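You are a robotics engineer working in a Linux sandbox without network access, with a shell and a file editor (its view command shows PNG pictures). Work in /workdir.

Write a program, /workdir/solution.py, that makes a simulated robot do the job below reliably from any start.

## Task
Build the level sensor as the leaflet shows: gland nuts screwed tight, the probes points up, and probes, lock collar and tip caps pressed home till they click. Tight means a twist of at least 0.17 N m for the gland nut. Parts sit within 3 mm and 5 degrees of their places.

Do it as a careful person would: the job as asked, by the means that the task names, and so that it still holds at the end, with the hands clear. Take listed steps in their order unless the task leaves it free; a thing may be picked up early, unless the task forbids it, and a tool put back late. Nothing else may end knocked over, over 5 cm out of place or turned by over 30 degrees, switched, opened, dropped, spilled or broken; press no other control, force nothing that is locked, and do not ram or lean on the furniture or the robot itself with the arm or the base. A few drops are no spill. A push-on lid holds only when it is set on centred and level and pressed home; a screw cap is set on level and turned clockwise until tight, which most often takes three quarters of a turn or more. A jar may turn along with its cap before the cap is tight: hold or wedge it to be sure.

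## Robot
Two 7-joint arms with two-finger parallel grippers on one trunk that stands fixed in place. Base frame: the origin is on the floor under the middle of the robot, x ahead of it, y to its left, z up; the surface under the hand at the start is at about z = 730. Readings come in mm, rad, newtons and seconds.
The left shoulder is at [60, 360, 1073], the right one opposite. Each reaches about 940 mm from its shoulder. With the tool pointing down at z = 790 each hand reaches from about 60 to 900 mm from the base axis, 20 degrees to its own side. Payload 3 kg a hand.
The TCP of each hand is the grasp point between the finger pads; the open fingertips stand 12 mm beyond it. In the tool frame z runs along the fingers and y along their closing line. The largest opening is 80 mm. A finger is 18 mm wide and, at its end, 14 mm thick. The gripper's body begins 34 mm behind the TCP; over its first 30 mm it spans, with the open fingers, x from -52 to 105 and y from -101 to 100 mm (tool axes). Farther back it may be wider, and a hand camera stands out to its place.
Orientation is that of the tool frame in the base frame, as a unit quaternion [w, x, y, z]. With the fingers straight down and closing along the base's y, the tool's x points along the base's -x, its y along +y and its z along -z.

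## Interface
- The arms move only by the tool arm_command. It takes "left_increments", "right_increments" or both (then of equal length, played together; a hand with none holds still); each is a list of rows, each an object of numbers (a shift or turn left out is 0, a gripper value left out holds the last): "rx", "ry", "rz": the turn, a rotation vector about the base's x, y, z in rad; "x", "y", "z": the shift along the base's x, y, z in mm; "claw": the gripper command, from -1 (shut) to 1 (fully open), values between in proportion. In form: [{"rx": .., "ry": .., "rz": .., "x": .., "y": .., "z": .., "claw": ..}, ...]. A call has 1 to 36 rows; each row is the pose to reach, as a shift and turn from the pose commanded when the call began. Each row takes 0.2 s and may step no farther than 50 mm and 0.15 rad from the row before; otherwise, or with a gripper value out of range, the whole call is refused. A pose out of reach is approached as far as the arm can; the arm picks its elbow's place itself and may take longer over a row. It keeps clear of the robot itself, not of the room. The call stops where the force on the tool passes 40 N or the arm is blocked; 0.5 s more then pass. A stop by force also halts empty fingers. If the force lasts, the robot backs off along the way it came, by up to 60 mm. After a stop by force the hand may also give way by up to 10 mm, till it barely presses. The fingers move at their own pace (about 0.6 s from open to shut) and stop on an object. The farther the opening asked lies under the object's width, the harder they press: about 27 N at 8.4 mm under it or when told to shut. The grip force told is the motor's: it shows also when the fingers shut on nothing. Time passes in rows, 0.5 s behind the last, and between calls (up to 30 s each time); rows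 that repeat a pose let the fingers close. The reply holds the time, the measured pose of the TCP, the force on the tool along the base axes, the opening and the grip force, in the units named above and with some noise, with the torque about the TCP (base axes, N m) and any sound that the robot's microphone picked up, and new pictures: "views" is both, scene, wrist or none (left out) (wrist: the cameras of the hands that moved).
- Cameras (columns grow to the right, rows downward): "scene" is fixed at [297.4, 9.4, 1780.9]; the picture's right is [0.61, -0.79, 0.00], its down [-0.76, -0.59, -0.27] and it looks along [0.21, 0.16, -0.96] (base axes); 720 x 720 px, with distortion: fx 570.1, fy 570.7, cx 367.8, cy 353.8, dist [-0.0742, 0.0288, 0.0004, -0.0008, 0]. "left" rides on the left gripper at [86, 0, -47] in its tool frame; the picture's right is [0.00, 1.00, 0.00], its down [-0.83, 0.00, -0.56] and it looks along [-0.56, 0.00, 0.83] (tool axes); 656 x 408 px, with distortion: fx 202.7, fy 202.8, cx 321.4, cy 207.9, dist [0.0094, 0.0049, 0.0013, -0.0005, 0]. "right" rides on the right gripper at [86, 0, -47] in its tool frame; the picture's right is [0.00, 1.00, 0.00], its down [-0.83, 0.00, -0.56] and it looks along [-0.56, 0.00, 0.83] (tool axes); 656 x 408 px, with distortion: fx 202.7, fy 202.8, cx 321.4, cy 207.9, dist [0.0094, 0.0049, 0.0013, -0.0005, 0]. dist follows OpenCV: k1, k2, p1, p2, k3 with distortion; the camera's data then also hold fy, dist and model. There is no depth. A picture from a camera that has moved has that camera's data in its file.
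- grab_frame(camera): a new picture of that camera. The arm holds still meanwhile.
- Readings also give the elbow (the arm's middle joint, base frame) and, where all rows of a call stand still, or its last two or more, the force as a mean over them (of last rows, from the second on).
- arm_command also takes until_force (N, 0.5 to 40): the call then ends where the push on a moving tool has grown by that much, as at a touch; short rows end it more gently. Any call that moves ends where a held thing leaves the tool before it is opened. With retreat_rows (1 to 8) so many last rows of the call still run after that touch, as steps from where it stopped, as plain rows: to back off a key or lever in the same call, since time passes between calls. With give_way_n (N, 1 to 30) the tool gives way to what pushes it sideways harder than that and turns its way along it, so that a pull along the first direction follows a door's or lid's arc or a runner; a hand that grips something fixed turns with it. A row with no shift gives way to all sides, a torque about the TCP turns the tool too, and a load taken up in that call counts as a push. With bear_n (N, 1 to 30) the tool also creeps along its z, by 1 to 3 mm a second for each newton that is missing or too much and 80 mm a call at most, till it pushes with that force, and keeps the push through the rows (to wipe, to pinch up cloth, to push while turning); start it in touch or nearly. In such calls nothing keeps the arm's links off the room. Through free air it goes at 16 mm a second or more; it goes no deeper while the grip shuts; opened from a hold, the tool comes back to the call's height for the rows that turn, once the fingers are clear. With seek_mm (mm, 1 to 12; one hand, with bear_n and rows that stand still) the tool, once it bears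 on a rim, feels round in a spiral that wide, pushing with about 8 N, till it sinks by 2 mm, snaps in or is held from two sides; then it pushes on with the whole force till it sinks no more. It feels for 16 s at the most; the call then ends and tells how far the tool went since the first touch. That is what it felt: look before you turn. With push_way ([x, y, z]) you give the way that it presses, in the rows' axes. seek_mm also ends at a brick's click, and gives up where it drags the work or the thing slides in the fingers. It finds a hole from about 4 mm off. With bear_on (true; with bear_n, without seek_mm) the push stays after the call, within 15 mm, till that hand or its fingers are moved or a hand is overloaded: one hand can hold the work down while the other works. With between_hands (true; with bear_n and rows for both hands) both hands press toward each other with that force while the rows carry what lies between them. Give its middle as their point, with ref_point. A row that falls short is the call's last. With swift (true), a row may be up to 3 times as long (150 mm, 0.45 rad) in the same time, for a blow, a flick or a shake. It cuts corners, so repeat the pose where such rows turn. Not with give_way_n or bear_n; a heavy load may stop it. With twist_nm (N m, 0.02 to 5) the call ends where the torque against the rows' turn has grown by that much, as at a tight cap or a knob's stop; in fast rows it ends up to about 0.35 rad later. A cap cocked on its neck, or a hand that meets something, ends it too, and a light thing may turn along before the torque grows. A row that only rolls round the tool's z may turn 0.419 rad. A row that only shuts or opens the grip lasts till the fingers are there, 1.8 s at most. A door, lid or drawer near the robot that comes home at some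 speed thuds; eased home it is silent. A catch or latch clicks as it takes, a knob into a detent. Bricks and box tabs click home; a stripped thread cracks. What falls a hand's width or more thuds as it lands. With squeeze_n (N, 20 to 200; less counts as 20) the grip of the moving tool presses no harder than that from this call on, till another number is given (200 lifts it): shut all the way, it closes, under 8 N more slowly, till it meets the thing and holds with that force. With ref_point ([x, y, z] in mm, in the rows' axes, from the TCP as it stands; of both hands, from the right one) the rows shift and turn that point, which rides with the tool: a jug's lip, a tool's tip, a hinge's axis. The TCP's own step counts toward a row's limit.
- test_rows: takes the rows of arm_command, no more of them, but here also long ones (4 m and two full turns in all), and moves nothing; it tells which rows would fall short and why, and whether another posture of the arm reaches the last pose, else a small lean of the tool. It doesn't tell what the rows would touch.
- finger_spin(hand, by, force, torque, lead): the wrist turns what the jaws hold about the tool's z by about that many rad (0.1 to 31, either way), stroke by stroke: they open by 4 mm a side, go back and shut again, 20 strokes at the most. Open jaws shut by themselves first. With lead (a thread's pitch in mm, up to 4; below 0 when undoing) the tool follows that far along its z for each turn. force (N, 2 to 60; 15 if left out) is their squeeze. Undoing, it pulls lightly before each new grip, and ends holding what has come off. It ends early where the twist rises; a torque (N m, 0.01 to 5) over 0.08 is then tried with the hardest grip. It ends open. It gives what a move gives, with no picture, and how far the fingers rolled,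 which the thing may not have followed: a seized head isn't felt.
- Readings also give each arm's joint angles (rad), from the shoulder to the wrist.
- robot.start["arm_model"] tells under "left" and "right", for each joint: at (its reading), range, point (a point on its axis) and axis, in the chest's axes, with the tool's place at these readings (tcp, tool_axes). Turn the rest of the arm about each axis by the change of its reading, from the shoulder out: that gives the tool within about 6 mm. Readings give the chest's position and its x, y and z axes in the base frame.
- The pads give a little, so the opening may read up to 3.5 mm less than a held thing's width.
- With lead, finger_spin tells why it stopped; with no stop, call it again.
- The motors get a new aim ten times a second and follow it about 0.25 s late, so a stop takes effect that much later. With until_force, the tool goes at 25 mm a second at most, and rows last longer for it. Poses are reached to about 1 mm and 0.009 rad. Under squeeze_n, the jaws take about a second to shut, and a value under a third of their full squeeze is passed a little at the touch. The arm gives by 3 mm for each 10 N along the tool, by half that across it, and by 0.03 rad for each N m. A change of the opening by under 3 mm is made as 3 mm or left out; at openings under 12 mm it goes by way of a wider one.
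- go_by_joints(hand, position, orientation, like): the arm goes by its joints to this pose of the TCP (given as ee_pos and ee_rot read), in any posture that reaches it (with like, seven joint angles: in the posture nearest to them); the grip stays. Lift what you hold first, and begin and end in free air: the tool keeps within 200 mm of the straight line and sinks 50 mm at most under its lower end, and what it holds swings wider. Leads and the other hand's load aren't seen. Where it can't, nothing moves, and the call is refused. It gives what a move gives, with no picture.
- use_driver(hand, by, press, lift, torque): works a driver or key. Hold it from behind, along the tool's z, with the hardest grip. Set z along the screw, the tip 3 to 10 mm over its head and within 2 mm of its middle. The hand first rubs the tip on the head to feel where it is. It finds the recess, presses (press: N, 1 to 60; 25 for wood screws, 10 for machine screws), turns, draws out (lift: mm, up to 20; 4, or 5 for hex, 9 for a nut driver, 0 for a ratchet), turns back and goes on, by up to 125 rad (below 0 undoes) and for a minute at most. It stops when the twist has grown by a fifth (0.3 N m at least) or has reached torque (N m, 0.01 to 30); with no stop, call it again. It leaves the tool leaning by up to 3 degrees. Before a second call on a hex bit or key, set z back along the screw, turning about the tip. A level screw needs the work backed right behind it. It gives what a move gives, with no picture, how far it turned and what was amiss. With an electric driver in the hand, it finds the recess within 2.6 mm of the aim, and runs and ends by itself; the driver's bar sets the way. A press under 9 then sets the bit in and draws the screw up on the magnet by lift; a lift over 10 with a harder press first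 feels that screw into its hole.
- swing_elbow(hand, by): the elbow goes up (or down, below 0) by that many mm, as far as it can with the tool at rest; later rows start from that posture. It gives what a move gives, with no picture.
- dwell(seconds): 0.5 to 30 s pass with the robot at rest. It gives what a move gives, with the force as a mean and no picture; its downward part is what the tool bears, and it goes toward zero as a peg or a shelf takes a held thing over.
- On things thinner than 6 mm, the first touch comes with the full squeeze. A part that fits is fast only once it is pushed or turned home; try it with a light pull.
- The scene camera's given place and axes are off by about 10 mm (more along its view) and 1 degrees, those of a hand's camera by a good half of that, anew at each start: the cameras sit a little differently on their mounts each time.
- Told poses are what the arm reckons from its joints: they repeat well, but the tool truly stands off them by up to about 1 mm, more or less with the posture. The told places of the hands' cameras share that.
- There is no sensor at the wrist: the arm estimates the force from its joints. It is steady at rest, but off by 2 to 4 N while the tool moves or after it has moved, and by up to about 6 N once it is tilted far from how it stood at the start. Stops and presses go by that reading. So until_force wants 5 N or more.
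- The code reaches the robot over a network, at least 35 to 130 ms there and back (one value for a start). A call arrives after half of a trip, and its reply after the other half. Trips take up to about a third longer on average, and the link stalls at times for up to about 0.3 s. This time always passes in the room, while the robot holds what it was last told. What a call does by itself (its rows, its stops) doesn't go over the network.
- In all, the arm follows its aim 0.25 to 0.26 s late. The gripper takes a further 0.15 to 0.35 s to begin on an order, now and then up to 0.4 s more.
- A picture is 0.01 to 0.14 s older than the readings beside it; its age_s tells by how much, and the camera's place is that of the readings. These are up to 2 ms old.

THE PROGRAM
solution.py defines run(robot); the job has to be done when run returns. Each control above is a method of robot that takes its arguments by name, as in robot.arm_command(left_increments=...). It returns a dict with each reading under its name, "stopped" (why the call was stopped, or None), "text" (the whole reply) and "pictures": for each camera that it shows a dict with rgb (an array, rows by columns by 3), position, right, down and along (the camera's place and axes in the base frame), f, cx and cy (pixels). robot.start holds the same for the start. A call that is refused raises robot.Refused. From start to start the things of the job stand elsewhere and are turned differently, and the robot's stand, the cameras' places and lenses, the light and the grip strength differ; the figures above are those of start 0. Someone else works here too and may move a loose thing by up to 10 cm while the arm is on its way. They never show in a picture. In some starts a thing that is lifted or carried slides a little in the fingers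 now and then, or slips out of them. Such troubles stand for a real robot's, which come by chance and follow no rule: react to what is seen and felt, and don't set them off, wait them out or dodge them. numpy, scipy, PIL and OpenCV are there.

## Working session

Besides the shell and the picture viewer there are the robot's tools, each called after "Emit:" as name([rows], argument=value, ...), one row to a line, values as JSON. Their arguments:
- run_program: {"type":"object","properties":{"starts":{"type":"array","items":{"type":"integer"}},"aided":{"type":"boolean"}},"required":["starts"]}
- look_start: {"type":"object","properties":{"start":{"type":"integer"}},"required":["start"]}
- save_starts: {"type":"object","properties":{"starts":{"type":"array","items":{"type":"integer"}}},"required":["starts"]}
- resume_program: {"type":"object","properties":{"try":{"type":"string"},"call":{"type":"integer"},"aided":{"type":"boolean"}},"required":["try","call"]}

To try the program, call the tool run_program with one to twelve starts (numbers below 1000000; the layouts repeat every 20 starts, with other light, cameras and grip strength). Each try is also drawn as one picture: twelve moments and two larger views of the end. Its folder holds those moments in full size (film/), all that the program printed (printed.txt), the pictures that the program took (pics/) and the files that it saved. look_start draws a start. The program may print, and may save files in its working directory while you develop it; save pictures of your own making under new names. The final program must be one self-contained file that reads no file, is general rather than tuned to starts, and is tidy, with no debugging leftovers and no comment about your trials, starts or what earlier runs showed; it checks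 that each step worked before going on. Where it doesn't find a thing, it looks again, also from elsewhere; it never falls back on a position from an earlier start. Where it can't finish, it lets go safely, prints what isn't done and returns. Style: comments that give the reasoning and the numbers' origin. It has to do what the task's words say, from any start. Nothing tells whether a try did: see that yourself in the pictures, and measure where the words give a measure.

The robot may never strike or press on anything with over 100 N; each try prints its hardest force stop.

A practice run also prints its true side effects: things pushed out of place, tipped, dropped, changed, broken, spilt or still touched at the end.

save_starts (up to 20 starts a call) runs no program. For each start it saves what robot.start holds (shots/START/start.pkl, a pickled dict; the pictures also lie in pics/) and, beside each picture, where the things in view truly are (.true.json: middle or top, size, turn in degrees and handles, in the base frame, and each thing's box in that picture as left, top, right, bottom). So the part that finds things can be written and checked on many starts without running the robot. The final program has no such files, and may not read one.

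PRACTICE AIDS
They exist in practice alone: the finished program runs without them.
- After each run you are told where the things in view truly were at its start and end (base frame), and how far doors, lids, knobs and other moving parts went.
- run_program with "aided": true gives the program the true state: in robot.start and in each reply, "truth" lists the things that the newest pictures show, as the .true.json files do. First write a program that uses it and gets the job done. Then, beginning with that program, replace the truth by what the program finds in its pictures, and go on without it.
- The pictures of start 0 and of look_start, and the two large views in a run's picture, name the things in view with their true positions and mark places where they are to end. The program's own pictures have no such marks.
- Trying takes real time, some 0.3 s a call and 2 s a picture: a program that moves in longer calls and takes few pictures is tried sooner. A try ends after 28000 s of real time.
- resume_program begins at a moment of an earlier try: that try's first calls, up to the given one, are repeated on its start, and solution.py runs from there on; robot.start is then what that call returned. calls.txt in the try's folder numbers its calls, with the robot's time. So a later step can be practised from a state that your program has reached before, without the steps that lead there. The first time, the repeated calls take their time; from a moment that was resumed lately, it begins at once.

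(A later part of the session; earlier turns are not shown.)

Emit:
run_program(starts=[48,50,52,55,80,82,84,85,86,87,96,99], aided=true)

```text
start 48: the program ran to its end; ended at 2612 s after 1744 calls; force stops 1, the hardest at 40 N; side effects: lp tip2 on the floor; picture: runs/026_start48/film.png
truly, at the start (base frame, mm): sensor head middle [704.0, 288.0, 762.0], turned -144.0 degrees; flange gasket middle [593.0, 565.0, 753.0], turned -90.0 degrees; mounting plate middle [665.0, 565.0, 753.0], turned -90.0 degrees; yellow sleeve middle [745.0, -90.0, 800.0], turned -90.0 degrees; red sleeve middle [745.0, -145.0, 800.0], turned -90.0 degrees; green sleeve middle [745.0, -35.0, 800.0], turned -90.0 degrees; spacer bar middle [675.0, -15.0, 755.0], turned -90.0 degrees; gland nut middle [562.0, 82.0, 743.0], turned 33.0 degrees; ground probe middle [739.0, 650.0, 842.0], turned -90.0 degrees; tip cap middle [556.0, -82.0, 745.0], turned -140.0 degrees; gland nut middle [623.0, 94.0, 739.0], turned -60.0 degrees; ground probe middle [739.0, 600.0, 842.0], turned -90.0 degrees; tip cap middle [628.0, -37.0, 745.0], turned 119.0 degrees; gland nut middle [514.0, -45.0, 743.0], turned -162.0 degrees; ground probe middle [739.0, 550.0, 842.0], turned -90.0 degrees; tip cap middle [806.0, -52.0, 736.0], turned 6.0 degrees
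truly, at the end (base frame, mm): sensor head middle [559.0, 194.0, 762.0], turned 179.0 degrees; mounting plate middle [569.0, 194.0, 780.0], turned -1.0 degrees; yellow sleeve middle [614.0, 193.0, 862.0], turned -110.0 degrees; red sleeve middle [568.0, 194.0, 862.0], turned -90.0 degrees; green sleeve middle [523.0, 195.0, 862.0], turned 65.0 degrees; spacer bar middle [569.0, 194.0, 927.0], turned -1.0 degrees; gland nut middle [568.0, 194.0, 792.0], turned 73.0 degrees; ground probe middle [615.0, 193.0, 865.0], turned -151.0 degrees; tip cap middle [557.0, -82.0, 745.0], turned -140.0 degrees; gland nut middle [522.0, 195.0, 792.0], turned -81.0 degrees; tip cap middle [202.0, 251.0, 6.0], turned -154.0 degrees; gland nut middle [614.0, 193.0, 792.0], turned -155.0 degrees; tip cap middle [806.0, -52.0, 736.0], turned 6.0 degrees; lock collar middle [568.0, 194.0, 938.0], turned -10.0 degrees
Trying again: the gasket slipped out of the fingers.
Trying again: the gland nut slipped out of the fingers.
Trying again: the tip cap slipped out of the fingers.
Trying again: a tip cap is nowhere to be seen.
Trying again: a tip cap is nowhere to be seen.
Trying again: a tip cap is nowhere to be seen.
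Trying again: a tip cap is nowhere to be seen.
Not done: tip cap at the cable gland; tip cap in the middle; tip cap on the outer stud.

start 50: the program ran to its end; ended at 1614 s after 1006 calls; force stops 0; side effects: none; picture: runs/026_start50/film.png
truly, at the start (base frame, mm): sensor head middle [565.0, 301.0, 762.0], turned 53.0 degrees; flange gasket middle [449.0, 565.0, 753.0], turned -90.0 degrees; mounting plate middle [521.0, 565.0, 753.0], turned -90.0 degrees; yellow sleeve middle [595.0, -90.0, 800.0], turned -90.0 degrees; red sleeve middle [595.0, -145.0, 800.0], turned -90.0 degrees; green sleeve middle [595.0, -35.0, 800.0], turned -90.0 degrees; spacer bar middle [525.0, -15.0, 755.0], turned -90.0 degrees; gland nut middle [463.0, 80.0, 744.0], turned 96.0 degrees; ground probe middle [595.0, 649.0, 842.0], turned -90.0 degrees; tip cap middle [627.0, -109.0, 745.0], turned 32.0 degrees; gland nut middle [418.0, 88.0, 739.0], turned -177.0 degrees; ground probe middle [595.0, 599.0, 842.0], turned -90.0 degrees; tip cap middle [481.0, -66.0, 745.0], turned -159.0 degrees; gland nut middle [398.0, -172.0, 748.0], turned -30.0 degrees; ground probe middle [595.0, 549.0, 842.0], turned -90.0 degrees; tip cap middle [548.0, -179.0, 745.0], turned -165.0 degrees
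truly, at the end (base frame, mm): sensor head middle [427.0, 215.0, 762.0], turned 0.0 degrees; flange gasket middle [416.0, 215.0, 776.0], turned 0.0 degrees; mounting plate middle [417.0, 215.0, 780.0], turned 1.0 degrees; yellow sleeve middle [371.0, 215.0, 862.0], turned 178.0 degrees; red sleeve middle [417.0, 215.0, 862.0], turned -31.0 degrees; green sleeve middle [464.0, 216.0, 862.0], turned -40.0 degrees; spacer bar middle [417.0, 216.0, 927.0], turned 0.0 degrees; gland nut middle [417.0, 215.0, 792.0], turned 130.0 degrees; ground probe middle [371.0, 215.0, 865.0], turned 168.0 degrees; tip cap middle [417.0, 215.0, 960.0], turned 120.0 degrees; gland nut middle [463.0, 216.0, 792.0], turned 145.0 degrees; ground probe middle [417.0, 215.0, 865.0], turned -161.0 degrees; tip cap middle [463.0, 216.0, 960.0], turned -22.0 degrees; gland nut middle [371.0, 215.0, 792.0], turned 20.0 degrees; ground probe middle [463.0, 215.0, 865.0], turned -168.0 degrees; tip cap middle [371.0, 215.0, 960.0], turned 180.0 degrees
Trying again: the gasket slipped out of the fingers.
Trying again: the gland nut slipped out of the fingers.
Trying again: the yellow sleeve slipped out of the fingers.
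The level sensor is built.

start 52: the program ran to its end; ended at 1854 s after 1185 calls; force stops 1, the hardest at 40 N; side effects: none; picture: runs/026_start52/film.png
truly, at the start (base frame, mm): sensor head middle [572.0, 372.0, 762.0], turned -57.0 degrees; flange gasket middle [443.0, 615.0, 753.0], turned -90.0 degrees; mounting plate middle [515.0, 615.0, 753.0], turned -90.0 degrees; yellow sleeve middle [595.0, -40.0, 800.0], turned -90.0 degrees; red sleeve middle [595.0, -95.0, 800.0], turned -90.0 degrees; green sleeve middle [595.0, 15.0, 800.0], turned -90.0 degrees; spacer bar middle [525.0, 35.0, 755.0], turned -90.0 degrees; gland nut middle [402.0, 129.0, 744.0], turned 145.0 degrees; ground probe middle [590.0, 700.0, 842.0], turned -90.0 degrees; tip cap middle [495.0, -47.0, 745.0], turned -15.0 degrees; gland nut middle [452.0, 143.0, 739.0], turned -135.0 degrees; ground probe middle [590.0, 650.0, 842.0], turned -90.0 degrees; tip cap middle [387.0, -57.0, 745.0], turned -30.0 degrees; gland nut middle [644.0, -126.0, 744.0], turned -166.0 degrees; ground probe middle [590.0, 600.0, 842.0], turned -90.0 degrees; tip cap middle [645.0, -76.0, 736.0], turned 24.0 degrees
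truly, at the end (base frame, mm): sensor head middle [425.0, 246.0, 762.0], turned -1.0 degrees; flange gasket middle [416.0, 246.0, 776.0], turned 0.0 degrees; mounting plate middle [416.0, 245.0, 780.0], turned -1.0 degrees; yellow sleeve middle [370.0, 246.0, 862.0], turned -39.0 degrees; red sleeve middle [415.0, 246.0, 862.0], turned -171.0 degrees; green sleeve middle [462.0, 246.0, 862.0], turned -50.0 degrees; spacer bar middle [416.0, 246.0, 927.0], turned 0.0 degrees; gland nut middle [415.0, 246.0, 792.0], turned 167.0 degrees; ground probe middle [369.0, 247.0, 865.0], turned 179.0 degrees; tip cap middle [461.0, 246.0, 960.0], turned -61.0 degrees; gland nut middle [461.0, 246.0, 792.0], turned -124.0 degrees; tip cap middle [415.0, 246.0, 960.0], turned 149.0 degrees; gland nut middle [369.0, 247.0, 792.0], turned 138.0 degrees; ground probe middle [461.0, 246.0, 865.0], turned -162.0 degrees; tip cap middle [369.0, 247.0, 960.0], turned -72.0 degrees; lock collar middle [415.0, 246.0, 938.0], turned 14.0 degrees
Trying again: the gland nut slipped out of the fingers.
Trying again: the red sleeve slipped out of the fingers.
Trying again: the tip cap slipped out of the fingers.
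Trying again: the tip cap was hard to get at.
The level sensor is built.

start 55: the program ran to its end; ended at 1638 s after 955 calls; force stops 0; side effects: none; picture: runs/026_start55/film.png
truly, at the start (base frame, mm): sensor head middle [648.0, 229.0, 762.0], turned 40.0 degrees; flange gasket middle [543.0, 465.0, 753.0], turned -90.0 degrees; mounting plate middle [615.0, 465.0, 753.0], turned -90.0 degrees; yellow sleeve middle [695.0, -190.0, 800.0], turned -90.0 degrees; red sleeve middle [695.0, -245.0, 800.0], turned -90.0 degrees; green sleeve middle [695.0, -135.0, 800.0], turned -90.0 degrees; spacer bar middle [625.0, -115.0, 755.0], turned -90.0 degrees; gland nut middle [456.0, -41.0, 739.0], turned 98.0 degrees; ground probe middle [689.0, 550.0, 842.0], turned -90.0 degrees; tip cap middle [589.0, -217.0, 745.0], turned 17.0 degrees; gland nut middle [734.0, -134.0, 748.0], turned 23.0 degrees; ground probe middle [689.0, 500.0, 842.0], turned -90.0 degrees; tip cap middle [754.0, -208.0, 736.0], turned 13.0 degrees; gland nut middle [491.0, -173.0, 748.0], turned -15.0 degrees; ground probe middle [689.0, 450.0, 842.0], turned -90.0 degrees; tip cap middle [622.0, -235.0, 745.0], turned -56.0 degrees
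truly, at the end (base frame, mm): sensor head middle [539.0, 135.0, 762.0], turned 0.0 degrees; flange gasket middle [530.0, 134.0, 776.0], turned 1.0 degrees; mounting plate middle [530.0, 134.0, 780.0], turned 1.0 degrees; yellow sleeve middle [484.0, 134.0, 862.0], turned -19.0 degrees; red sleeve middle [530.0, 135.0, 862.0], turned -19.0 degrees; green sleeve middle [576.0, 135.0, 862.0], turned 0.0 degrees; spacer bar middle [530.0, 134.0, 927.0], turned 1.0 degrees; gland nut middle [576.0, 135.0, 792.0], turned 180.0 degrees; ground probe middle [484.0, 134.0, 865.0], turned -150.0 degrees; tip cap middle [576.0, 135.0, 960.0], turned -69.0 degrees; gland nut middle [484.0, 134.0, 792.0], turned 53.0 degrees; ground probe middle [530.0, 135.0, 865.0], turned -162.0 degrees; tip cap middle [484.0, 134.0, 960.0], turned -159.0 degrees; gland nut middle [530.0, 135.0, 792.0], turned 48.0 degrees; ground probe middle [576.0, 135.0, 865.0], turned -160.0 degrees; tip cap middle [530.0, 135.0, 960.0], turned 117.0 degrees
Trying again: the gland nut was hard to get at.
Trying again: the tip cap slipped out of the fingers.
The level sensor is built.

start 80: the program ran to its end; ended at 2668 s after 1724 calls; force stops 1, the hardest at 40 N; side effects: none; picture: runs/026_start80/film.png
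truly, at the start (base frame, mm): sensor head middle [614.0, 274.0, 762.0], turned -13.0 degrees; flange gasket middle [491.0, 619.0, 753.0], turned -92.0 degrees; mounting plate middle [563.0, 617.0, 753.0], turned -92.0 degrees; yellow sleeve middle [645.0, -40.0, 800.0], turned -90.0 degrees; red sleeve middle [645.0, -95.0, 800.0], turned -90.0 degrees; green sleeve middle [645.0, 15.0, 800.0], turned -90.0 degrees; spacer bar middle [575.0, 35.0, 755.0], turned -90.0 degrees; gland nut middle [528.0, 70.0, 748.0], turned 132.0 degrees; ground probe middle [640.0, 699.0, 842.0], turned -92.0 degrees; tip cap middle [483.0, -65.0, 750.0], turned -90.0 degrees; gland nut middle [728.0, 63.0, 739.0], turned -113.0 degrees; ground probe middle [639.0, 649.0, 842.0], turned -92.0 degrees; tip cap middle [473.0, -143.0, 736.0], turned -89.0 degrees; gland nut middle [702.0, -39.0, 742.0], turned -87.0 degrees; ground probe middle [637.0, 599.0, 842.0], turned -92.0 degrees; tip cap middle [612.0, -118.0, 745.0], turned 35.0 degrees
truly, at the end (base frame, mm): sensor head middle [486.0, 185.0, 762.0], turned -1.0 degrees; flange gasket middle [476.0, 185.0, 776.0], turned 0.0 degrees; mounting plate middle [476.0, 186.0, 780.0], turned -1.0 degrees; yellow sleeve middle [431.0, 186.0, 862.0], turned -38.0 degrees; red sleeve middle [477.0, 185.0, 862.0], turned 74.0 degrees; green sleeve middle [523.0, 185.0, 862.0], turned -50.0 degrees; spacer bar middle [477.0, 185.0, 927.0], turned 0.0 degrees; gland nut middle [523.0, 185.0, 792.0], turned 88.0 degrees; ground probe middle [431.0, 186.0, 865.0], turned 139.0 degrees; tip cap middle [523.0, 185.0, 960.0], turned -150.0 degrees; gland nut middle [477.0, 185.0, 792.0], turned -56.0 degrees; ground probe middle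 [477.0, 185.0, 865.0], turned -168.0 degrees; tip cap middle [431.0, 186.0, 960.0], turned -83.0 degrees; gland nut middle [431.0, 186.0, 792.0], turned 124.0 degrees; ground probe middle [523.0, 185.0, 865.0], turned 177.0 degrees; tip cap middle [477.0, 185.0, 960.0], turned -98.0 degrees
Trying again: the probe slipped out of the fingers.
Trying again: the probe on the outer stud did not click.
Trying again: the probe on the outer stud did not click.
Trying again: the probe on the outer stud did not click.
Trying again: the probe slipped out of the fingers.
Trying again: the left arm was stopped: stopped in row 3 (left hand): the arm was blocked (hand on something outside); the commanded pose is now the measured one.
Trying again: the spacer bar slipped out of the fingers.
Trying again: the lock collar in the middle did not click.
Trying again: the lock collar in the middle did not click.
Trying again: the tip cap slipped out of the fingers.
The level sensor is built.

start 82: the program ran to its end; ended at 1781 s after 1123 calls; force stops 0; side effects: none; picture: runs/026_start82/film.png
truly, at the start (base frame, mm): sensor head middle [574.0, 221.0, 762.0], turned 107.0 degrees; flange gasket middle [493.0, 565.0, 753.0], turned -90.0 degrees; mounting plate middle [565.0, 565.0, 753.0], turned -90.0 degrees; yellow sleeve middle [645.0, -90.0, 800.0], turned -90.0 degrees; red sleeve middle [645.0, -145.0, 800.0], turned -90.0 degrees; green sleeve middle [645.0, -35.0, 800.0], turned -90.0 degrees; spacer bar middle [575.0, -15.0, 755.0], turned -90.0 degrees; gland nut middle [657.0, 35.0, 748.0], turned 75.0 degrees; ground probe middle [639.0, 650.0, 842.0], turned -90.0 degrees; tip cap middle [527.0, -118.0, 745.0], turned -25.0 degrees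; gland nut middle [491.0, 16.0, 748.0], turned -109.0 degrees; ground probe middle [639.0, 600.0, 842.0], turned -90.0 degrees; tip cap middle [521.0, -188.0, 740.0], turned -84.0 degrees; gland nut middle [700.0, -146.0, 742.0], turned 94.0 degrees; ground probe middle [639.0, 550.0, 842.0], turned -90.0 degrees; tip cap middle [465.0, -65.0, 745.0], turned 7.0 degrees
truly, at the end (base frame, mm): sensor head middle [462.0, 182.0, 762.0], turned -179.0 degrees; flange gasket middle [471.0, 182.0, 776.0], turned 1.0 degrees; mounting plate middle [472.0, 182.0, 780.0], turned 0.0 degrees; yellow sleeve middle [518.0, 183.0, 862.0], turned -91.0 degrees; red sleeve middle [472.0, 182.0, 862.0], turned -95.0 degrees; green sleeve middle [426.0, 182.0, 862.0], turned -59.0 degrees; spacer bar middle [472.0, 182.0, 927.0], turned 0.0 degrees; gland nut middle [472.0, 182.0, 792.0], turned 66.0 degrees; ground probe middle [518.0, 183.0, 865.0], turned -135.0 degrees; tip cap middle [472.0, 182.0, 960.0], turned -26.0 degrees; gland nut middle [426.0, 182.0, 792.0], turned -118.0 degrees; ground probe middle [472.0, 182.0, 865.0], turned -149.0 degrees; tip cap middle [518.0, 183.0, 960.0], turned -40.0 degrees; gland nut middle [518.0, 183.0, 792.0], turned 122.0 degrees; ground probe middle [426.0, 182.0, 865.0], turned -149.0 degrees; tip cap middle [426.0, 182.0, 960.0], turned -40.0 degrees
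Trying again: the gland nut slipped out of the fingers.
Trying again: the gland nut is no longer where it was.
Trying again: the gland nut is not where it was.
Trying again: the probe slipped out of the fingers.
Trying again: the yellow sleeve slipped out of the fingers.
The level sensor is built.

start 84: the program ran to its end; ended at 1824 s after 1036 calls; force stops 0; side effects: none; picture: runs/026_start84/film.png
truly, at the start (base frame, mm): sensor head middle [625.0, 44.0, 762.0], turned 172.0 degrees; flange gasket middle [493.0, 415.0, 753.0], turned -90.0 degrees; mounting plate middle [565.0, 415.0, 753.0], turned -90.0 degrees; yellow sleeve middle [645.0, -240.0, 800.0], turned -90.0 degrees; red sleeve middle [645.0, -295.0, 800.0], turned -90.0 degrees; green sleeve middle [645.0, -185.0, 800.0], turned -90.0 degrees; spacer bar middle [575.0, -165.0, 755.0], turned -90.0 degrees; gland nut middle [521.0, -56.0, 739.0], turned -13.0 degrees; ground probe middle [639.0, 500.0, 842.0], turned -90.0 degrees; tip cap middle [512.0, -260.0, 745.0], turned -56.0 degrees; gland nut middle [416.0, -162.0, 744.0], turned 76.0 degrees; ground probe middle [639.0, 450.0, 842.0], turned -90.0 degrees; tip cap middle [430.0, -249.0, 745.0], turned -107.0 degrees; gland nut middle [586.0, -311.0, 748.0], turned -85.0 degrees; ground probe middle [639.0, 400.0, 842.0], turned -90.0 degrees; tip cap middle [628.0, -343.0, 736.0], turned -87.0 degrees
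truly, at the end (base frame, mm): sensor head middle [461.0, 129.0, 762.0], turned 177.0 degrees; flange gasket middle [470.0, 129.0, 776.0], turned -3.0 degrees; mounting plate middle [470.0, 129.0, 780.0], turned -2.0 degrees; yellow sleeve middle [516.0, 127.0, 862.0], turned -145.0 degrees; red sleeve middle [470.0, 129.0, 862.0], turned -34.0 degrees; green sleeve middle [424.0, 131.0, 862.0], turned -177.0 degrees; spacer bar middle [470.0, 129.0, 927.0], turned -2.0 degrees; gland nut middle [424.0, 131.0, 792.0], turned -14.0 degrees; ground probe middle [516.0, 127.0, 865.0], turned -153.0 degrees; tip cap middle [470.0, 129.0, 960.0], turned -70.0 degrees; gland nut middle [470.0, 129.0, 792.0], turned -144.0 degrees; ground probe middle [470.0, 129.0, 865.0], turned -134.0 degrees; tip cap middle [424.0, 131.0, 960.0], turned 169.0 degrees; gland nut middle [516.0, 127.0, 792.0], turned -28.0 degrees; ground probe middle [424.0, 131.0, 865.0], turned -153.0 degrees; tip cap middle [516.0, 127.0, 960.0], turned -58.0 degrees
Trying again: the gland nut slipped out of the fingers.
Trying again: the yellow sleeve slipped out of the fingers.
The level sensor is built.

start 85: the program ran to its end; ended at 1716 s after 1021 calls; force stops 0; side effects: none; picture: runs/026_start85/film.png
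truly, at the start (base frame, mm): sensor head middle [632.0, 216.0, 762.0], turned 162.0 degrees; flange gasket middle [543.0, 565.0, 753.0], turned -90.0 degrees; mounting plate middle [615.0, 565.0, 753.0], turned -90.0 degrees; yellow sleeve middle [695.0, -90.0, 800.0], turned -90.0 degrees; red sleeve middle [695.0, -145.0, 800.0], turned -90.0 degrees; green sleeve middle [695.0, -35.0, 800.0], turned -90.0 degrees; spacer bar middle [625.0, -15.0, 755.0], turned -90.0 degrees; gland nut middle [759.0, 3.0, 739.0], turned 49.0 degrees; ground probe middle [689.0, 650.0, 842.0], turned -90.0 degrees; tip cap middle [533.0, -115.0, 750.0], turned -90.0 degrees; gland nut middle [575.0, 18.0, 748.0], turned 45.0 degrees; ground probe middle [689.0, 600.0, 842.0], turned -90.0 degrees; tip cap middle [634.0, -157.0, 745.0], turned -90.0 degrees; gland nut middle [487.0, -143.0, 748.0], turned -5.0 degrees; ground probe middle [689.0, 550.0, 842.0], turned -90.0 degrees; tip cap middle [486.0, -56.0, 745.0], turned 92.0 degrees
truly, at the end (base frame, mm): sensor head middle [508.0, 141.0, 762.0], turned 177.0 degrees; mounting plate middle [518.0, 141.0, 780.0], turned -3.0 degrees; yellow sleeve middle [564.0, 139.0, 862.0], turned -51.0 degrees; red sleeve middle [518.0, 141.0, 862.0], turned -27.0 degrees; green sleeve middle [472.0, 143.0, 862.0], turned -63.0 degrees; spacer bar middle [518.0, 141.0, 927.0], turned -2.0 degrees; gland nut middle [518.0, 141.0, 792.0], turned -13.0 degrees; ground probe middle [564.0, 139.0, 865.0], turned -164.0 degrees; tip cap middle [518.0, 141.0, 960.0], turned -72.0 degrees; gland nut middle [472.0, 143.0, 792.0], turned 23.0 degrees; ground probe middle [518.0, 141.0, 865.0], turned -164.0 degrees; tip cap middle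 [564.0, 139.0, 960.0], turned -126.0 degrees; gland nut middle [564.0, 139.0, 792.0], turned 39.0 degrees; ground probe middle [472.0, 143.0, 865.0], turned 176.0 degrees; tip cap middle [472.0, 143.0, 960.0], turned -180.0 degrees; lock collar middle [518.0, 141.0, 938.0], turned 140.0 degrees
Trying again: the gland nut slipped out of the fingers.
Trying again: the red sleeve slipped out of the fingers.
The level sensor is built.

start 86: the program ran to its end; ended at 1827 s after 1164 calls; force stops 1, the hardest at 40 N; side effects: none; picture: runs/026_start86/film.png
truly, at the start (base frame, mm): sensor head middle [410.0, 139.0, 762.0], turned 84.0 degrees; flange gasket middle [393.0, 465.0, 753.0], turned -90.0 degrees; mounting plate middle [465.0, 465.0, 753.0], turned -90.0 degrees; yellow sleeve middle [545.0, -190.0, 800.0], turned -90.0 degrees; red sleeve middle [545.0, -245.0, 800.0], turned -90.0 degrees; green sleeve middle [545.0, -135.0, 800.0], turned -90.0 degrees; spacer bar middle [475.0, -115.0, 755.0], turned -90.0 degrees; gland nut middle [637.0, -41.0, 739.0], turned 3.0 degrees; ground probe middle [540.0, 550.0, 842.0], turned -90.0 degrees; tip cap middle [363.0, -220.0, 745.0], turned -149.0 degrees; gland nut middle [307.0, -91.0, 739.0], turned 115.0 degrees; ground probe middle [539.0, 500.0, 842.0], turned -90.0 degrees; tip cap middle [480.0, -269.0, 745.0], turned 59.0 degrees; gland nut middle [328.0, -252.0, 748.0], turned -90.0 degrees; ground probe middle [540.0, 450.0, 842.0], turned -90.0 degrees; tip cap middle [514.0, -157.0, 745.0], turned 95.0 degrees
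truly, at the end (base frame, mm): sensor head middle [429.0, 113.0, 762.0], turned -1.0 degrees; mounting plate middle [420.0, 113.0, 780.0], turned -1.0 degrees; yellow sleeve middle [373.0, 114.0, 862.0], turned -36.0 degrees; red sleeve middle [420.0, 113.0, 862.0], turned -41.0 degrees; green sleeve middle [465.0, 112.0, 862.0], turned -40.0 degrees; spacer bar middle [419.0, 113.0, 927.0], turned -1.0 degrees; gland nut middle [374.0, 114.0, 792.0], turned 77.0 degrees; ground probe middle [420.0, 113.0, 866.0], turned -165.0 degrees; tip cap middle [466.0, 112.0, 960.0], turned -46.0 degrees; gland nut middle [466.0, 112.0, 792.0], turned -164.0 degrees; ground probe middle [374.0, 114.0, 865.0], turned 45.0 degrees; tip cap middle [374.0, 114.0, 960.0], turned 166.0 degrees; gland nut middle [420.0, 113.0, 792.0], turned -33.0 degrees; ground probe middle [466.0, 113.0, 865.0], turned -150.0 degrees; tip cap middle [420.0, 113.0, 960.0], turned 131.0 degrees; lock collar middle [420.0, 113.0, 938.0], turned 52.0 degrees
Trying again: the gland nut slipped out of the fingers.
Trying again: the probe in the middle did not click.
Trying again: the probe in the middle did not click.
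Trying again: the probe in the middle did not click.
The level sensor is built.

start 87: the program ran to its end; ended at 2381 s after 1484 calls; force stops 1, the hardest at 40 N; side effects: none; picture: runs/026_start87/film.png
truly, at the start (base frame, mm): sensor head middle [510.0, 305.0, 762.0], turned 70.0 degrees; flange gasket middle [393.0, 565.0, 753.0], turned -90.0 degrees; mounting plate middle [465.0, 565.0, 753.0], turned -90.0 degrees; yellow sleeve middle [545.0, -90.0, 800.0], turned -90.0 degrees; red sleeve middle [545.0, -145.0, 800.0], turned -90.0 degrees; green sleeve middle [545.0, -35.0, 800.0], turned -90.0 degrees; spacer bar middle [475.0, -15.0, 755.0], turned -90.0 degrees; ground probe middle [540.0, 650.0, 842.0], turned -90.0 degrees; tip cap middle [354.0, -90.0, 745.0], turned -95.0 degrees; gland nut middle [624.0, -5.0, 739.0], turned -14.0 degrees; ground probe middle [539.0, 600.0, 842.0], turned -90.0 degrees; tip cap middle [507.0, -167.0, 745.0], turned 19.0 degrees; gland nut middle [344.0, -160.0, 748.0], turned 103.0 degrees; ground probe middle [540.0, 550.0, 842.0], turned -90.0 degrees; tip cap middle [574.0, -148.0, 745.0], turned -175.0 degrees; lock collar middle [435.0, -91.0, 744.0], turned 51.0 degrees
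truly, at the end (base frame, mm): sensor head middle [428.0, 215.0, 762.0], turned -2.0 degrees; flange gasket middle [417.0, 215.0, 776.0], turned -2.0 degrees; mounting plate middle [418.0, 215.0, 780.0], turned -2.0 degrees; yellow sleeve middle [372.0, 217.0, 862.0], turned -177.0 degrees; red sleeve middle [418.0, 215.0, 862.0], turned -41.0 degrees; green sleeve middle [464.0, 213.0, 862.0], turned -52.0 degrees; spacer bar middle [418.0, 215.0, 927.0], turned -3.0 degrees; gland nut middle [372.0, 217.0, 792.0], turned -65.0 degrees; ground probe middle [372.0, 217.0, 865.0], turned -165.0 degrees; tip cap middle [464.0, 214.0, 960.0], turned -21.0 degrees; gland nut middle [464.0, 214.0, 792.0], turned 79.0 degrees; tip cap middle [418.0, 215.0, 960.0], turned 55.0 degrees; gland nut middle [418.0, 215.0, 792.0], turned 147.0 degrees; ground probe middle [464.0, 213.0, 865.0], turned 69.0 degrees; tip cap middle [372.0, 217.0, 960.0], turned -77.0 degrees; lock collar middle [418.0, 215.0, 938.0], turned 121.0 degrees
Trying again: the fingers did not shut on the sensor head.
Trying again: the sensor head slipped out of the fingers.
Trying again: the gasket slipped out of the fingers.
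Trying again: the gland nut slipped out of the fingers.
Trying again: the gland nut is no longer where it was.
Trying again: the probe slipped out of the fingers.
Trying again: the probe slipped out of the fingers.
Trying again: the yellow sleeve slipped out of the fingers.
Trying again: the tip cap slipped out of the fingers.
The level sensor is built.

start 96: the program ran to its end; ended at 2480 s after 1577 calls; force stops 1, the hardest at 40 N; side effects: none; picture: runs/026_start96/film.png
truly, at the start (base frame, mm): sensor head middle [655.0, 261.0, 762.0], turned 45.0 degrees; flange gasket middle [543.0, 515.0, 753.0], turned -90.0 degrees; mounting plate middle [615.0, 515.0, 753.0], turned -90.0 degrees; yellow sleeve middle [695.0, -140.0, 800.0], turned -90.0 degrees; red sleeve middle [695.0, -195.0, 800.0], turned -90.0 degrees; green sleeve middle [695.0, -85.0, 800.0], turned -90.0 degrees; spacer bar middle [625.0, -65.0, 755.0], turned -90.0 degrees; gland nut middle [558.0, -43.0, 748.0], turned 96.0 degrees; ground probe middle [689.0, 600.0, 842.0], turned -90.0 degrees; tip cap middle [541.0, -149.0, 745.0], turned 47.0 degrees; gland nut middle [719.0, -39.0, 748.0], turned -156.0 degrees; ground probe middle [689.0, 550.0, 842.0], turned -90.0 degrees; tip cap middle [527.0, -237.0, 736.0], turned -178.0 degrees; gland nut middle [727.0, -92.0, 748.0], turned 7.0 degrees; ground probe middle [689.0, 500.0, 842.0], turned -90.0 degrees; tip cap middle [624.0, -211.0, 745.0], turned 21.0 degrees
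truly, at the end (base frame, mm): sensor head middle [530.0, 139.0, 762.0], turned -1.0 degrees; mounting plate middle [521.0, 139.0, 780.0], turned 0.0 degrees; yellow sleeve middle [475.0, 140.0, 862.0], turned -21.0 degrees; red sleeve middle [521.0, 139.0, 862.0], turned -31.0 degrees; green sleeve middle [567.0, 139.0, 862.0], turned 20.0 degrees; spacer bar middle [521.0, 140.0, 927.0], turned -1.0 degrees; gland nut middle [567.0, 139.0, 792.0], turned 94.0 degrees; tip cap middle [567.0, 139.0, 960.0], turned -140.0 degrees; gland nut middle [521.0, 140.0, 792.0], turned 37.0 degrees; ground probe middle [475.0, 140.0, 865.0], turned 44.0 degrees; tip cap middle [475.0, 140.0, 960.0], turned 140.0 degrees; gland nut middle [475.0, 140.0, 792.0], turned -64.0 degrees; ground probe middle [567.0, 139.0, 865.0], turned -151.0 degrees; tip cap middle [521.0, 140.0, 960.0], turned -125.0 degrees; lock collar middle [521.0, 140.0, 938.0], turned -159.0 degrees
Trying again: the gasket slipped out of the fingers.
Trying again: the gland nut was hard to get at.
Trying again: the probe slipped out of the fingers.
Trying again: the probe in the middle did not click.
Trying again: the probe in the middle did not click.
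Trying again: the probe in the middle did not click.
Trying again: the probe slipped out of the fingers.
Trying again: the probe on the outer stud did not go in.
Trying again: the spacer bar slipped out of the fingers.
Trying again: the tip cap slipped out of the fingers.
Trying again: the tip cap slipped out of the fingers.
The level sensor is built.

start 99: the program ran to its end; ended at 1612 s after 967 calls; force stops 0; side effects: lp tip1 is still touched; picture: runs/026_start99/film.png
truly, at the start (base frame, mm): sensor head middle [618.0, 357.0, 762.0], turned 166.0 degrees; flange gasket middle [485.0, 626.0, 753.0], turned -95.0 degrees; mounting plate middle [557.0, 619.0, 753.0], turned -95.0 degrees; yellow sleeve middle [645.0, -40.0, 800.0], turned -90.0 degrees; red sleeve middle [645.0, -95.0, 800.0], turned -90.0 degrees; green sleeve middle [645.0, 15.0, 800.0], turned -90.0 degrees; spacer bar middle [575.0, 35.0, 755.0], turned -90.0 degrees; gland nut middle [464.0, 64.0, 748.0], turned -4.0 degrees; ground probe middle [639.0, 696.0, 842.0], turned -95.0 degrees; tip cap middle [547.0, -50.0, 745.0], turned -146.0 degrees; gland nut middle [720.0, 102.0, 739.0], turned 111.0 degrees; ground probe middle [635.0, 646.0, 842.0], turned -95.0 degrees; tip cap middle [437.0, -119.0, 745.0], turned -65.0 degrees; gland nut middle [505.0, -84.0, 748.0], turned 67.0 degrees; ground probe middle [630.0, 597.0, 842.0], turned -95.0 degrees; tip cap middle [557.0, -128.0, 745.0], turned 10.0 degrees
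truly, at the end (base frame, mm): sensor head middle [457.0, 290.0, 762.0], turned 180.0 degrees; mounting plate middle [466.0, 289.0, 780.0], turned 0.0 degrees; gland nut middle [420.0, 290.0, 792.0], turned -2.0 degrees; tip cap middle [530.0, 136.0, 737.0], turned 83.0 degrees; gland nut middle [466.0, 290.0, 792.0], turned -31.0 degrees; gland nut middle [512.0, 289.0, 792.0], turned 77.0 degrees; sleeve board middle [555.0, -5.0, 754.0], turned -90.0 degrees; level sensor leaflet middle [881.0, 224.0, 863.0], turned -95.0 degrees
Trying again: the tip cap slipped out of the fingers.
Trying again: the tip cap was hard to get at.
Trying again: the tip cap is not where it was.
Trying again: the left arm found no way to where it has to go.
Trying again: the left arm found no way to where it has to go.
Trying again: the left arm found no way to where it has to go.
Trying again: the left arm found no way to where it has to go.
Trying again: the left arm found no way to where it has to go.
Trying again: the left arm found no way to where it has to go.
Trying again: the left arm found no way to where it has to go.
Trying again: the left arm found no way to where it has to go.
Trying again: the left arm found no way to where it has to go.
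Trying again: the left arm found no way to where it has to go.
Trying again: the left arm found no way to where it has to go.
Trying again: the left arm found no way to where it has to go.
Trying again: the left arm found no way to where it has to go.
Trying again: the left arm found no way to where it has to go.
Trying again: the left arm found no way to where it has to go.
Trying again: the left arm found no way to where it has to go.
Trying again: the left arm found no way to where it has to go.
Trying again: the left arm found no way to where it has to go.
Trying again: the left arm found no way to where it has to go.
Trying again: the left arm found no way to where it has to go.
Could not clear the left hand: the left arm found no way to where it has to go.
Not done: tip cap on the outer stud.
```

```bash
cd /workdir; grep -v 'test:' runs/026_start99/log.txt | grep -A42 -m1 'INJECTED DROP' | grep -v 'best 0.[0-3]' | cut -c1-150 | tail -30; grep -v 'test:' runs/026_start99/log.txt | grep -A30 -m1 'make_room' | tail -22| cut -c1-170; grep -m3 -A2 -B1 UNTANGLE runs/026_start99/log.txt | cut -c1-220
```

```text
1311.0 #755   look v126 left [417.7 132.4 953.5] -150 0 q [ 0.  -0.2  0.5  2.6  0.2  0.7 -2.2]
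1316.5 #760   look v127 left [453.7 131.5 959.7] -225 0 q [ 0.2 -0.1  0.3  2.5  0.1  0.7 -3.4]
1328.5 #766   look v128 left [426.3 131.9 943. ] 45 0 q [-0.5 -0.3  1.1  2.6  0.4  0.7  1.1]
1328.5 #766   best 0.70 tip cap [530.8 136.9 735.8] t90 err [ 0.8  0.9 -0.2] truetilt 88
1335.8 #771   look v129 left [598.2 154.4 833.1] 15 -0 q [-0.3  0.6  0.7  2.1 -0.6  0.7  1. ]
1341.1 #775     swing_elbow 0 [565.6, 75.8, 941.1] [-1.4, 0.3, -1.3] 80.1 None  
1343.7 #777   look v130 left [565.8  76.3 910.3] -60 0 q [-0.2  0.4  0.8  2.1 -0.4  0.8 -0.3]
1351.4 #782   look v131 left [598.3 155.5 833.1] -165 -0 q [-0.5  0.7  0.8  2.1 -0.8  0.7 -2. ]
1351.4 #782   best 0.69 tip cap [530.2 135.8 735.8] t90 err [ 0.2 -0.2 -0.2] truetilt 88
1356.8 #786     swing_elbow 0 [441.6, 184.5, 1019.5] [0.4, 1.1, -0.8] 80.1 None  
1358.1 #787   look v132 left [ 441.6  184.5 1019.5] -165 -0 q [-2.1  0.4  2.6  2.5 -0.3  0.9 -2.3]
1361.2 #790   look v133 left [ 466.1  166.4 1019.5] -90 0 q [-2.   0.3  2.4  2.5 -0.2  0.9 -0.9]
1361.2 #790   track True [465.3 190.7 730. ] 179.7
1361.2 #790   found_in None clicks 4 0
1361.2 #790   plan left tip cap 0 inf
1361.2 #790   plan right tip cap 0 inf
1361.2 #790   make_room tip cap [530.2 135.8 735.8] t90 
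1361.2 #790   push tip cap [530.2 135.8 735.8] t90 {'force': 25}
1361.2 #790   plan_slides left 20 inf
1361.2 #790   plan_slides right 40 -74
1366.7 #793     swing_elbow 0 [329.9, 559.7, 1100.3] [-0.9, 0.4, -2.0] 80.1 None  
1385.1 #801   went [  1.3 109.4   0. ]
1391.5 #805   look v134 right [ 442.7  294.9 1020.2] 165 -0 q [ 0.9  0.8  0.2  1.1 -0.1  1.3 -1.8]
1394.7 #808   look v135 right [ 453.2  266.4 1019.3] 240 0 q [ 0.8  0.7  0.4  1.2 -0.2  1.3 -3.1]
1394.7 #808   track True [466.3 289.7 730. ] 179.9
1394.7 #808 MISHAP in make_room the tip cap was hard to get at
1394.7 #808 == tip cap at the cable gland go 2 
1396.4 #811   look v136 right [ 448.4  272.2 1019.9] 225 -0 q [ 0.8  0.7  0.3  1.2 -0.2  1.3 -2.8]
1399.5 #814   look v137 right [ 444.8  302.  1019.4] 150 -0 q [ 1.   0.8  0.1  1.  -0.1  1.4 -1.5]
1399.5 #814   track True [466.6 290.2 730. ] 179.7
1394.7 #808 MISHAP in make_room the tip cap was hard to get at
1394.7 #808 == tip cap at the cable gland go 2 
1396.4 #811   look v136 right [ 448.4  272.2 1019.9] 225 -0 q [ 0.8  0.7  0.3  1.2 -0.2  1.3 -2.8]
1399.5 #814   look v137 right [ 444.8  302.  1019.4] 150 -0 q [ 1.   0.8  0.1  1.  -0.1  1.4 -1.5]
1399.5 #814   track True [466.6 290.2 730. ] 179.7
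1399.5 #814   found_in None clicks 4 0
1406.7 #818   look v138 right [ 415.8 -106.2  777.4] 150 0 q [ 0.7  0.3 -0.   2.6  0.   0.2 -2. ]
1409.8 #821   look v139 right [443.  -93.4 777. ] 75 -0 q [ 0.9  0.4 -0.3  2.5  0.4  0.3 -1. ]
1413.0 #824   look v140 right [ 462.3 -117.3  778.2] 0 0 q [ 1.1  0.5 -0.5  2.4  0.7  0.4  0. ]
1413.0 #824   best 0.85 tip cap [ 439.9 -116.1  744.8] t90 err [ 0.9  0.9 -0.2] truetilt 90
1413.0 #824   plan right tip cap 1123 46
1413.0 #824   plan left tip cap 841 36
1413.0 #824   pick tip cap [ 439.9 -116.1  744.8] t90 
1421.9 #828   look v141 right [ 440.7 -118.8  776.3] 117 -20 q [ 0.   0.4  0.5  2.5  0.5  0.3 -2.1]
1421.9 #828     fit(pick) 0.64 tip cap d [-0.1  0.   0. ] 
1427.8 #833   take tip cap [ 439.6 -116.2  744.8] t90 right gap 10.9 stance [ 440.6 -118.2  754.2] 116 -20 -0 grip [-9.2  0.  13.4] up 70
1427.8 #833   offer 
1435.9 #838   look v142 right [411.5 290.3 990. ] 180 70 q [ 1.4  0.6 -0.2  1.6 -1.4  1.1 -1. ]
1435.9 #838   regard steady 0.56 z 0.53 free 0.60 dfoot [-0.1 -0.2 -0.2] dlean 0.0 err [-0.3  0.5 -0.3] truetilt 0
1435.9 #838   track True [466.6 290.2 730. ] 179.7
1442.2 #843   click 
1442.2 #844     arm_command 18.0 [410.6, 290.4, 962.3] [-2.9, -4.7, 15.4] 10.9 None snap 
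```

View /workdir/runs/026_start99/film.png

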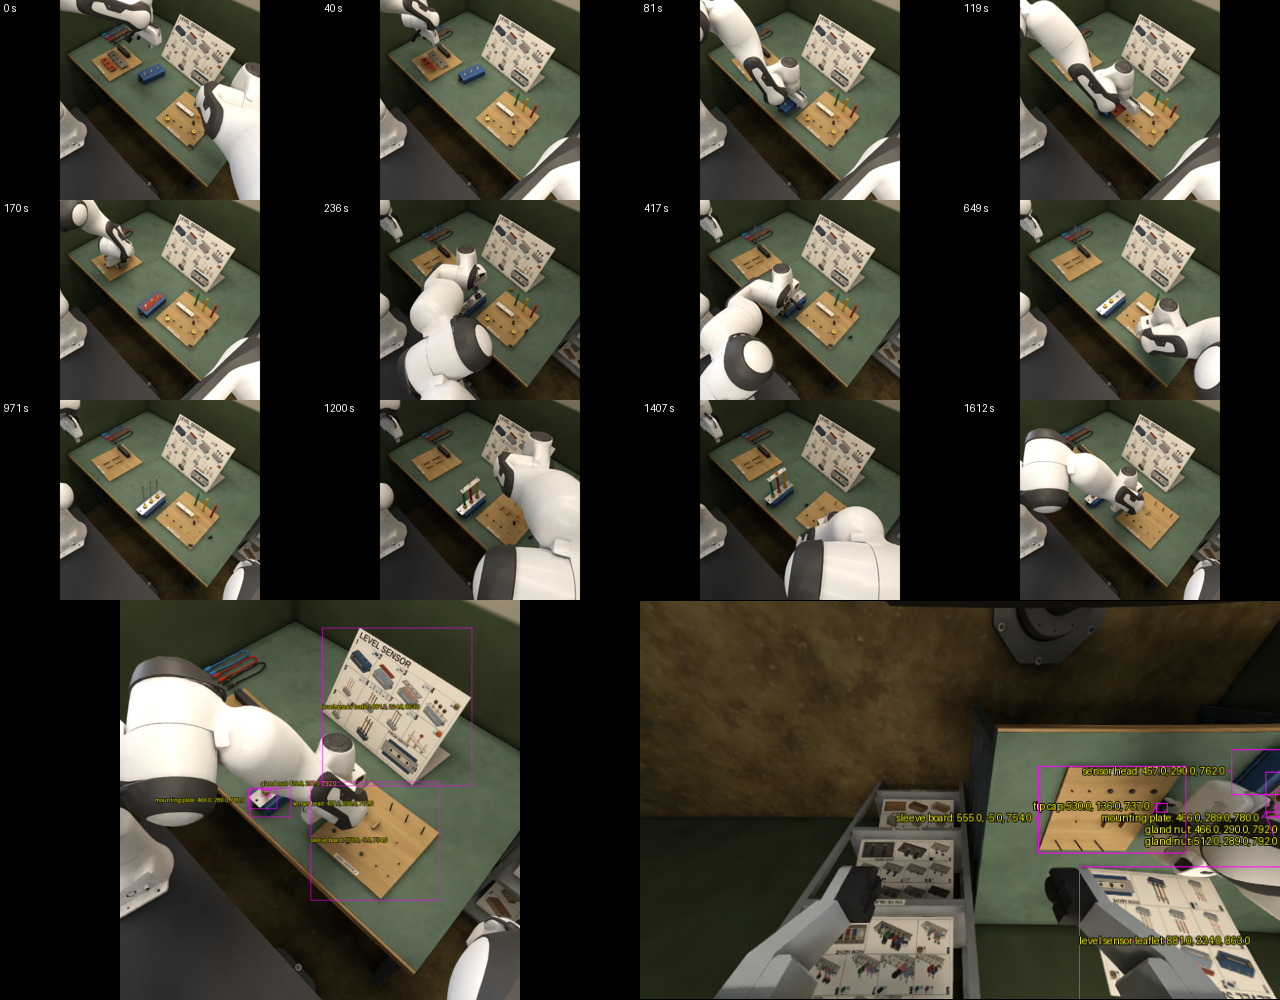

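```bash
cd /workdir && grep -B22 -A3 -m1 'found no way' runs/026_start99/log.txt | cut -c1-200
```

```text
1571.5 #935   release [465.9 282.9 959.6] -90 90
1571.5 #935 == tip cap in the middle go 2 
1577.9 #940     swing_elbow 0 [465.0, 264.3, 1026.8] [-0.1, 0.1, 1.5] 80.1 None  
1579.6 #941   look v163 left [ 465.   264.3 1026.8] -90 0 q [-2.6  0.4  2.8  2.6 -0.1  0.9 -1.2]
1582.8 #944   look v164 left [ 489.6  283.3 1026.2] -15 -0 q [-2.2  0.4  2.4  2.5 -0.3  1.   0.1]
1582.8 #944   track True [465.6 289.5 730. ] 179.9
1582.8 #944 DONE tip cap in the middle
1582.8 #944 STATE 15
1582.8 #944 == tip cap on the outer stud go 0 
1588.1 #948   look v165 left [554.6 129.7 840.1] -15 -0 q [-2.  -0.5  2.5  2.2  0.5  0.6 -0.2]
1591.3 #951   look v166 left [530.2 110.8 840.3] -90 -0 q [-2.  -0.4  2.5  2.3  0.5  0.6 -1.4]
1594.4 #954   look v167 left [506.3 129.4 839. ] -165 0 q [-2.  -0.4  2.5  2.4  0.5  0.5 -2.7]
1594.4 #954   best 0.71 tip cap [530.4 136.4 735.8] t90 err [ 0.4  0.4 -0.2] truetilt 88
1594.4 #954   plan left tip cap 30 195
1594.4 #954   plan right tip cap 28 212
1594.4 #954   pick tip cap [530.4 136.4 735.8] t90 
1601.1 #958     swing_elbow 0 [529.8, 136.3, 837.6] [0.4, 1.9, -0.8] 29.6 None  
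1603.7 #960     swing_elbow 0 [530.4, 136.8, 801.7] [0.1, 1.5, -1.0] 29.6 None  
1606.1 #962   look v168 left [529.8 136.2 764.4] -96 0 q [-2.2 -0.6  2.7  2.3  0.6  0.4 -1.6]
1606.1 #962     fit(pick) 0.43 tip cap d [ 0.3 -0.3  0. ] 
1611.8 #967   take tip cap [530.7 136.1 735.8] t90 left gap 21.3 stance [529.9 135.8 743. ] -95 0 -0 grip [ 0.3 11.8  7.1] up 126
1611.8 #967   set_down 
1611.8 #967 MISHAP in set_down the left arm found no way to where it has to go
1611.8 #967 == tip cap on the outer stud go 1 
1611.8 #967   set_down 
1611.8 #967 MISHAP in set_down the left arm found no way to where it has to go
```

```bash
cd /workdir && grep -v 'test:' runs/026_start86/log.txt | grep -B32 -A62 -m1 'did not click' | grep -v 'best 0.[0-3]\|swing_el' | cut -c1-160 | sed 's/ q \[.*//'
```

```text
1022.2 #546   track True [419.3 114.  730. ] -0.9
1022.2 #546 DONE probe at the cable gland
1022.2 #546 STATE 6
1022.2 #546 == probe in the middle go 0 
1026.8 #550   look v094 left [563.4 494.9 958.6] -16 0
1029.8 #553   look v095 left [540.2 476.  958.1] -90 -0
1032.9 #556   look v096 left [515.2 494.6 957.8] -165 0
1032.9 #556   best 0.66 probe [539.2 501.  842.5] t0 err [-0.8  1.   0.5] truetilt 0
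1032.9 #556   plan left probe 250 1
1032.9 #556   pick probe [539.2 501.  842.5] t0 
1041.3 #562   look v097 left [539.1 501.3 944.9] -40 0
1041.3 #562     fit(pick) 0.68 probe d [ 0.2 -0.2  0. ] 
1047.0 #567   take probe [539.3 500.7 842.5] t0 left gap 3.4 stance [539.7 500.3 923.6] -40 0 0 grip [  0.1   0.  180.6] up 0
1047.0 #567   offer 
1053.8 #572   look v098 left [420.1 113.3 993.4] -91 0
1053.8 #572   regard steady 0.46 z 0.00 free 0.00 dfoot [-0.4  0.7 -0. ] dlean 0.0 err [ -4.1 -12.1  22.3] truetilt 9
1053.8 #572   track True [419.3 114.  730. ] -0.9
1057.6 #577     arm_command 6 [420.2, 112.8, 975.7] [-0.7, -0.5, 1.1] 2.9 stopped in row 10 (left hand): TOUCH  
1063.8 #582     arm_command 6 [421.0, 111.6, 975.2] [-0.3, -0.8, 0.7] 2.9 stopped in row 7 (left hand): TOUCH  
1069.4 #587     arm_command 6 [419.8, 115.6, 975.2] [-0.8, -1.9, -0.5] 2.9 stopped in row 7 (left hand): TOUCH  
1074.8 #592     arm_command 6 [419.4, 111.6, 975.3] [-0.7, -1.8, -0.2] 2.9 stopped in row 7 (left hand): TOUCH  
1080.3 #597     arm_command 6 [420.7, 115.3, 975.1] [-0.6, -0.3, 0.5] 2.9 stopped in row 7 (left hand): TOUCH  
1085.9 #602     arm_command 6 [421.0, 113.9, 974.9] [-1.9, -0.6, -0.3] 2.9 stopped in row 7 (left hand): TOUCH  
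1090.5 #606     arm_command 6 [420.2, 110.4, 974.9] [-1.4, 0.1, 1.0] 2.9 stopped in row 7 (left hand): TOUCH  
1096.0 #611     arm_command 6 [420.2, 116.3, 975.1] [-2.2, 0.1, -0.1] 2.9 stopped in row 7 (left hand): TOUCH  
1101.5 #616     arm_command 6 [418.3, 113.8, 974.7] [-1.2, -0.9, -1.0] 2.9 stopped in row 7 (left hand): TOUCH  
1107.0 #621     arm_command 6 [421.6, 117.2, 974.6] [-1.8, -1.0, -0.3] 2.9 stopped in row 7 (left hand): TOUCH  
1112.5 #626     arm_command 6 [421.7, 114.3, 974.8] [-0.6, -0.7, 0.6] 2.9 stopped in row 7 (left hand): TOUCH  
1118.0 #631     arm_command 6 [420.8, 112.1, 974.4] [-1.8, -2.6, 1.3] 2.9 stopped in row 7 (left hand): TOUCH  
1121.7 #634     arm_command 6 [419.7, 110.0, 974.4] [-0.5, -0.5, -0.2] 2.9 stopped in row 7 (left hand): TOUCH  
1127.4 #639     arm_command 6 [418.7, 115.5, 974.3] [-0.7, -1.1, -0.5] 2.9 stopped in row 7 (left hand): TOUCH  
1134.9 #644   click 
1144.2 #649 MISHAP in click the probe in the middle did not click
1144.2 #649 == probe in the middle go 1 
1144.2 #649   offer 
1147.0 #654   look v099 left [418.4 113.7 993.6] -91 0
1147.0 #654   regard steady 0.35 z 0.00 free 0.00 dfoot [ 0.2 -1.6 -0. ] dlean -0.0 err [ -1.3 -22.6  19.5] truetilt 14
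1147.0 #654   track True [419.3 114.  730. ] -0.9
1153.5 #659   click 
1162.8 #664 MISHAP in click the probe in the middle did not click
1162.8 #664 == probe in the middle go 2 
1162.8 #664   offer 
1166.4 #669   look v100 left [420.5 114.1 993.8] -61 0
1166.4 #669   regard steady 0.35 z 0.00 free 0.00 dfoot [-0.3 -0.4 -0. ] dlean -0.0 err [ 12.  -22.3  18.7] truetilt 16
1166.4 #669   track True [419.3 114.  730. ] -0.9
1172.9 #674   click 
1182.2 #679 MISHAP in click the probe in the middle did not click
1182.2 #679 == probe in the middle go 3 
1182.2 #679   set_down 
1193.1 #685   release [435.7 275.5 786.8] 30 70
1193.1 #685 == probe in the middle go 4 
1201.0 #690   look v101 left [ 441.3  126.  1019.2] 30 -0
1204.1 #693   look v102 left [ 437.1   96.4 1019.8] -45 0
1204.1 #693   track True [419.4 113.5 730. ] -0.9
1204.1 #693   found_in None clicks 1 0
1208.9 #697   look v103 left [557.1 533.9 958.6] -45 0
1212.0 #700   look v104 left [561.3 563.2 958.1] 30 -0
1215.1 #703   look v105 left [532.3 575.5 958.1] 105 -0
1215.1 #703   best 0.62 probe [539.4 550.6 842.5] t0 err [-0.6  0.6  0.5] truetilt 0
1215.1 #703   plan left probe 252 1
1215.1 #703   pick probe [539.4 550.6 842.5] t0 
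1223.5 #709   look v106 left [539.2 550.2 944.8] -10 -0
1223.5 #709     fit(pick) 0.63 probe d [ 0.2 -0.   0. ] 
1229.2 #714   take probe [539.4 549.7 842.5] t0 left gap 3.4 stance [539.4 550.  923.4] -10 -0 -0 grip [  0.7   0.  180.4] up -0
1229.2 #714   offer 
1236.4 #719   look v107 left [419.5 113.5 993.7] -91 -0
1236.4 #719   regard steady 0.83 z 0.00 free 0.00 dfoot [ 0.2 -0.4  0. ] dlean -0.1 err [-0.1  0.4 -0.2] truetilt 0
1236.4 #719   track True [419.4 113.5 730. ] -0.9
1243.0 #724   click 
1244.3 #726     arm_command 17.0 [419.7, 112.8, 946.3] [-1.6, 0.0, 0.8] 3.4 stopped in row 11 (left hand): TOUCH snap 
1248.1 #727   release [418.5 113.4 946.5] -91 -0
1248.1 #727 == probe in the middle go 5 
1252.2 #732   look v108 left [ 419.9   88.9 1020. ] -90 0
1255.2 #735   look v109 left [ 443.2  106.3 1019.2] -15 -0
1255.2 #735   track True [419.3 113.9 730. ] -0.8
1255.2 #735 DONE probe in the middle
1255.2 #735 STATE 7
1255.2 #735 == probe on the outer stud go 0 
1260.3 #739   look v110 left [394.7 228.9 838.3] -15 0
1263.3 #742   look v111 left [371.5 211.1 838. ] -90 0
1270.7 #747   look v112 left [346.6 229.  838.3] -165 0
1270.7 #747   best 0.45 probe [371.7 237.5 732. ] t90 err [24.7 14.5  0. ] truetilt 90
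1273.6 #750   look v113 left [273.4 166.1 804.8] -120 0
1279.3 #754   look v114 left [310.6 187.3 804.5] 0 -0
1286.1 #760   look v115 left [492.9 347.9 766.8] 60 0
1290.7 #764   look v116 left [482.  280.9 832.7] -15 -0
1290.7 #764   ends 1.13 probe [346.6 222.9 732. ] t90 err [-0.4 -0.1  0. ] truetilt 90 
1290.7 #764   plan left probe 20 40
1290.7 #764   plan right probe 4 63
1290.7 #764   pick probe [346.6 222.9 732. ] t90 
1301.6 #771   look v117 left [402.2 255.2 765.1] -150 0
1301.6 #771     fit(pick) 0.55 probe d [-1.   0.1  0. ] 
```

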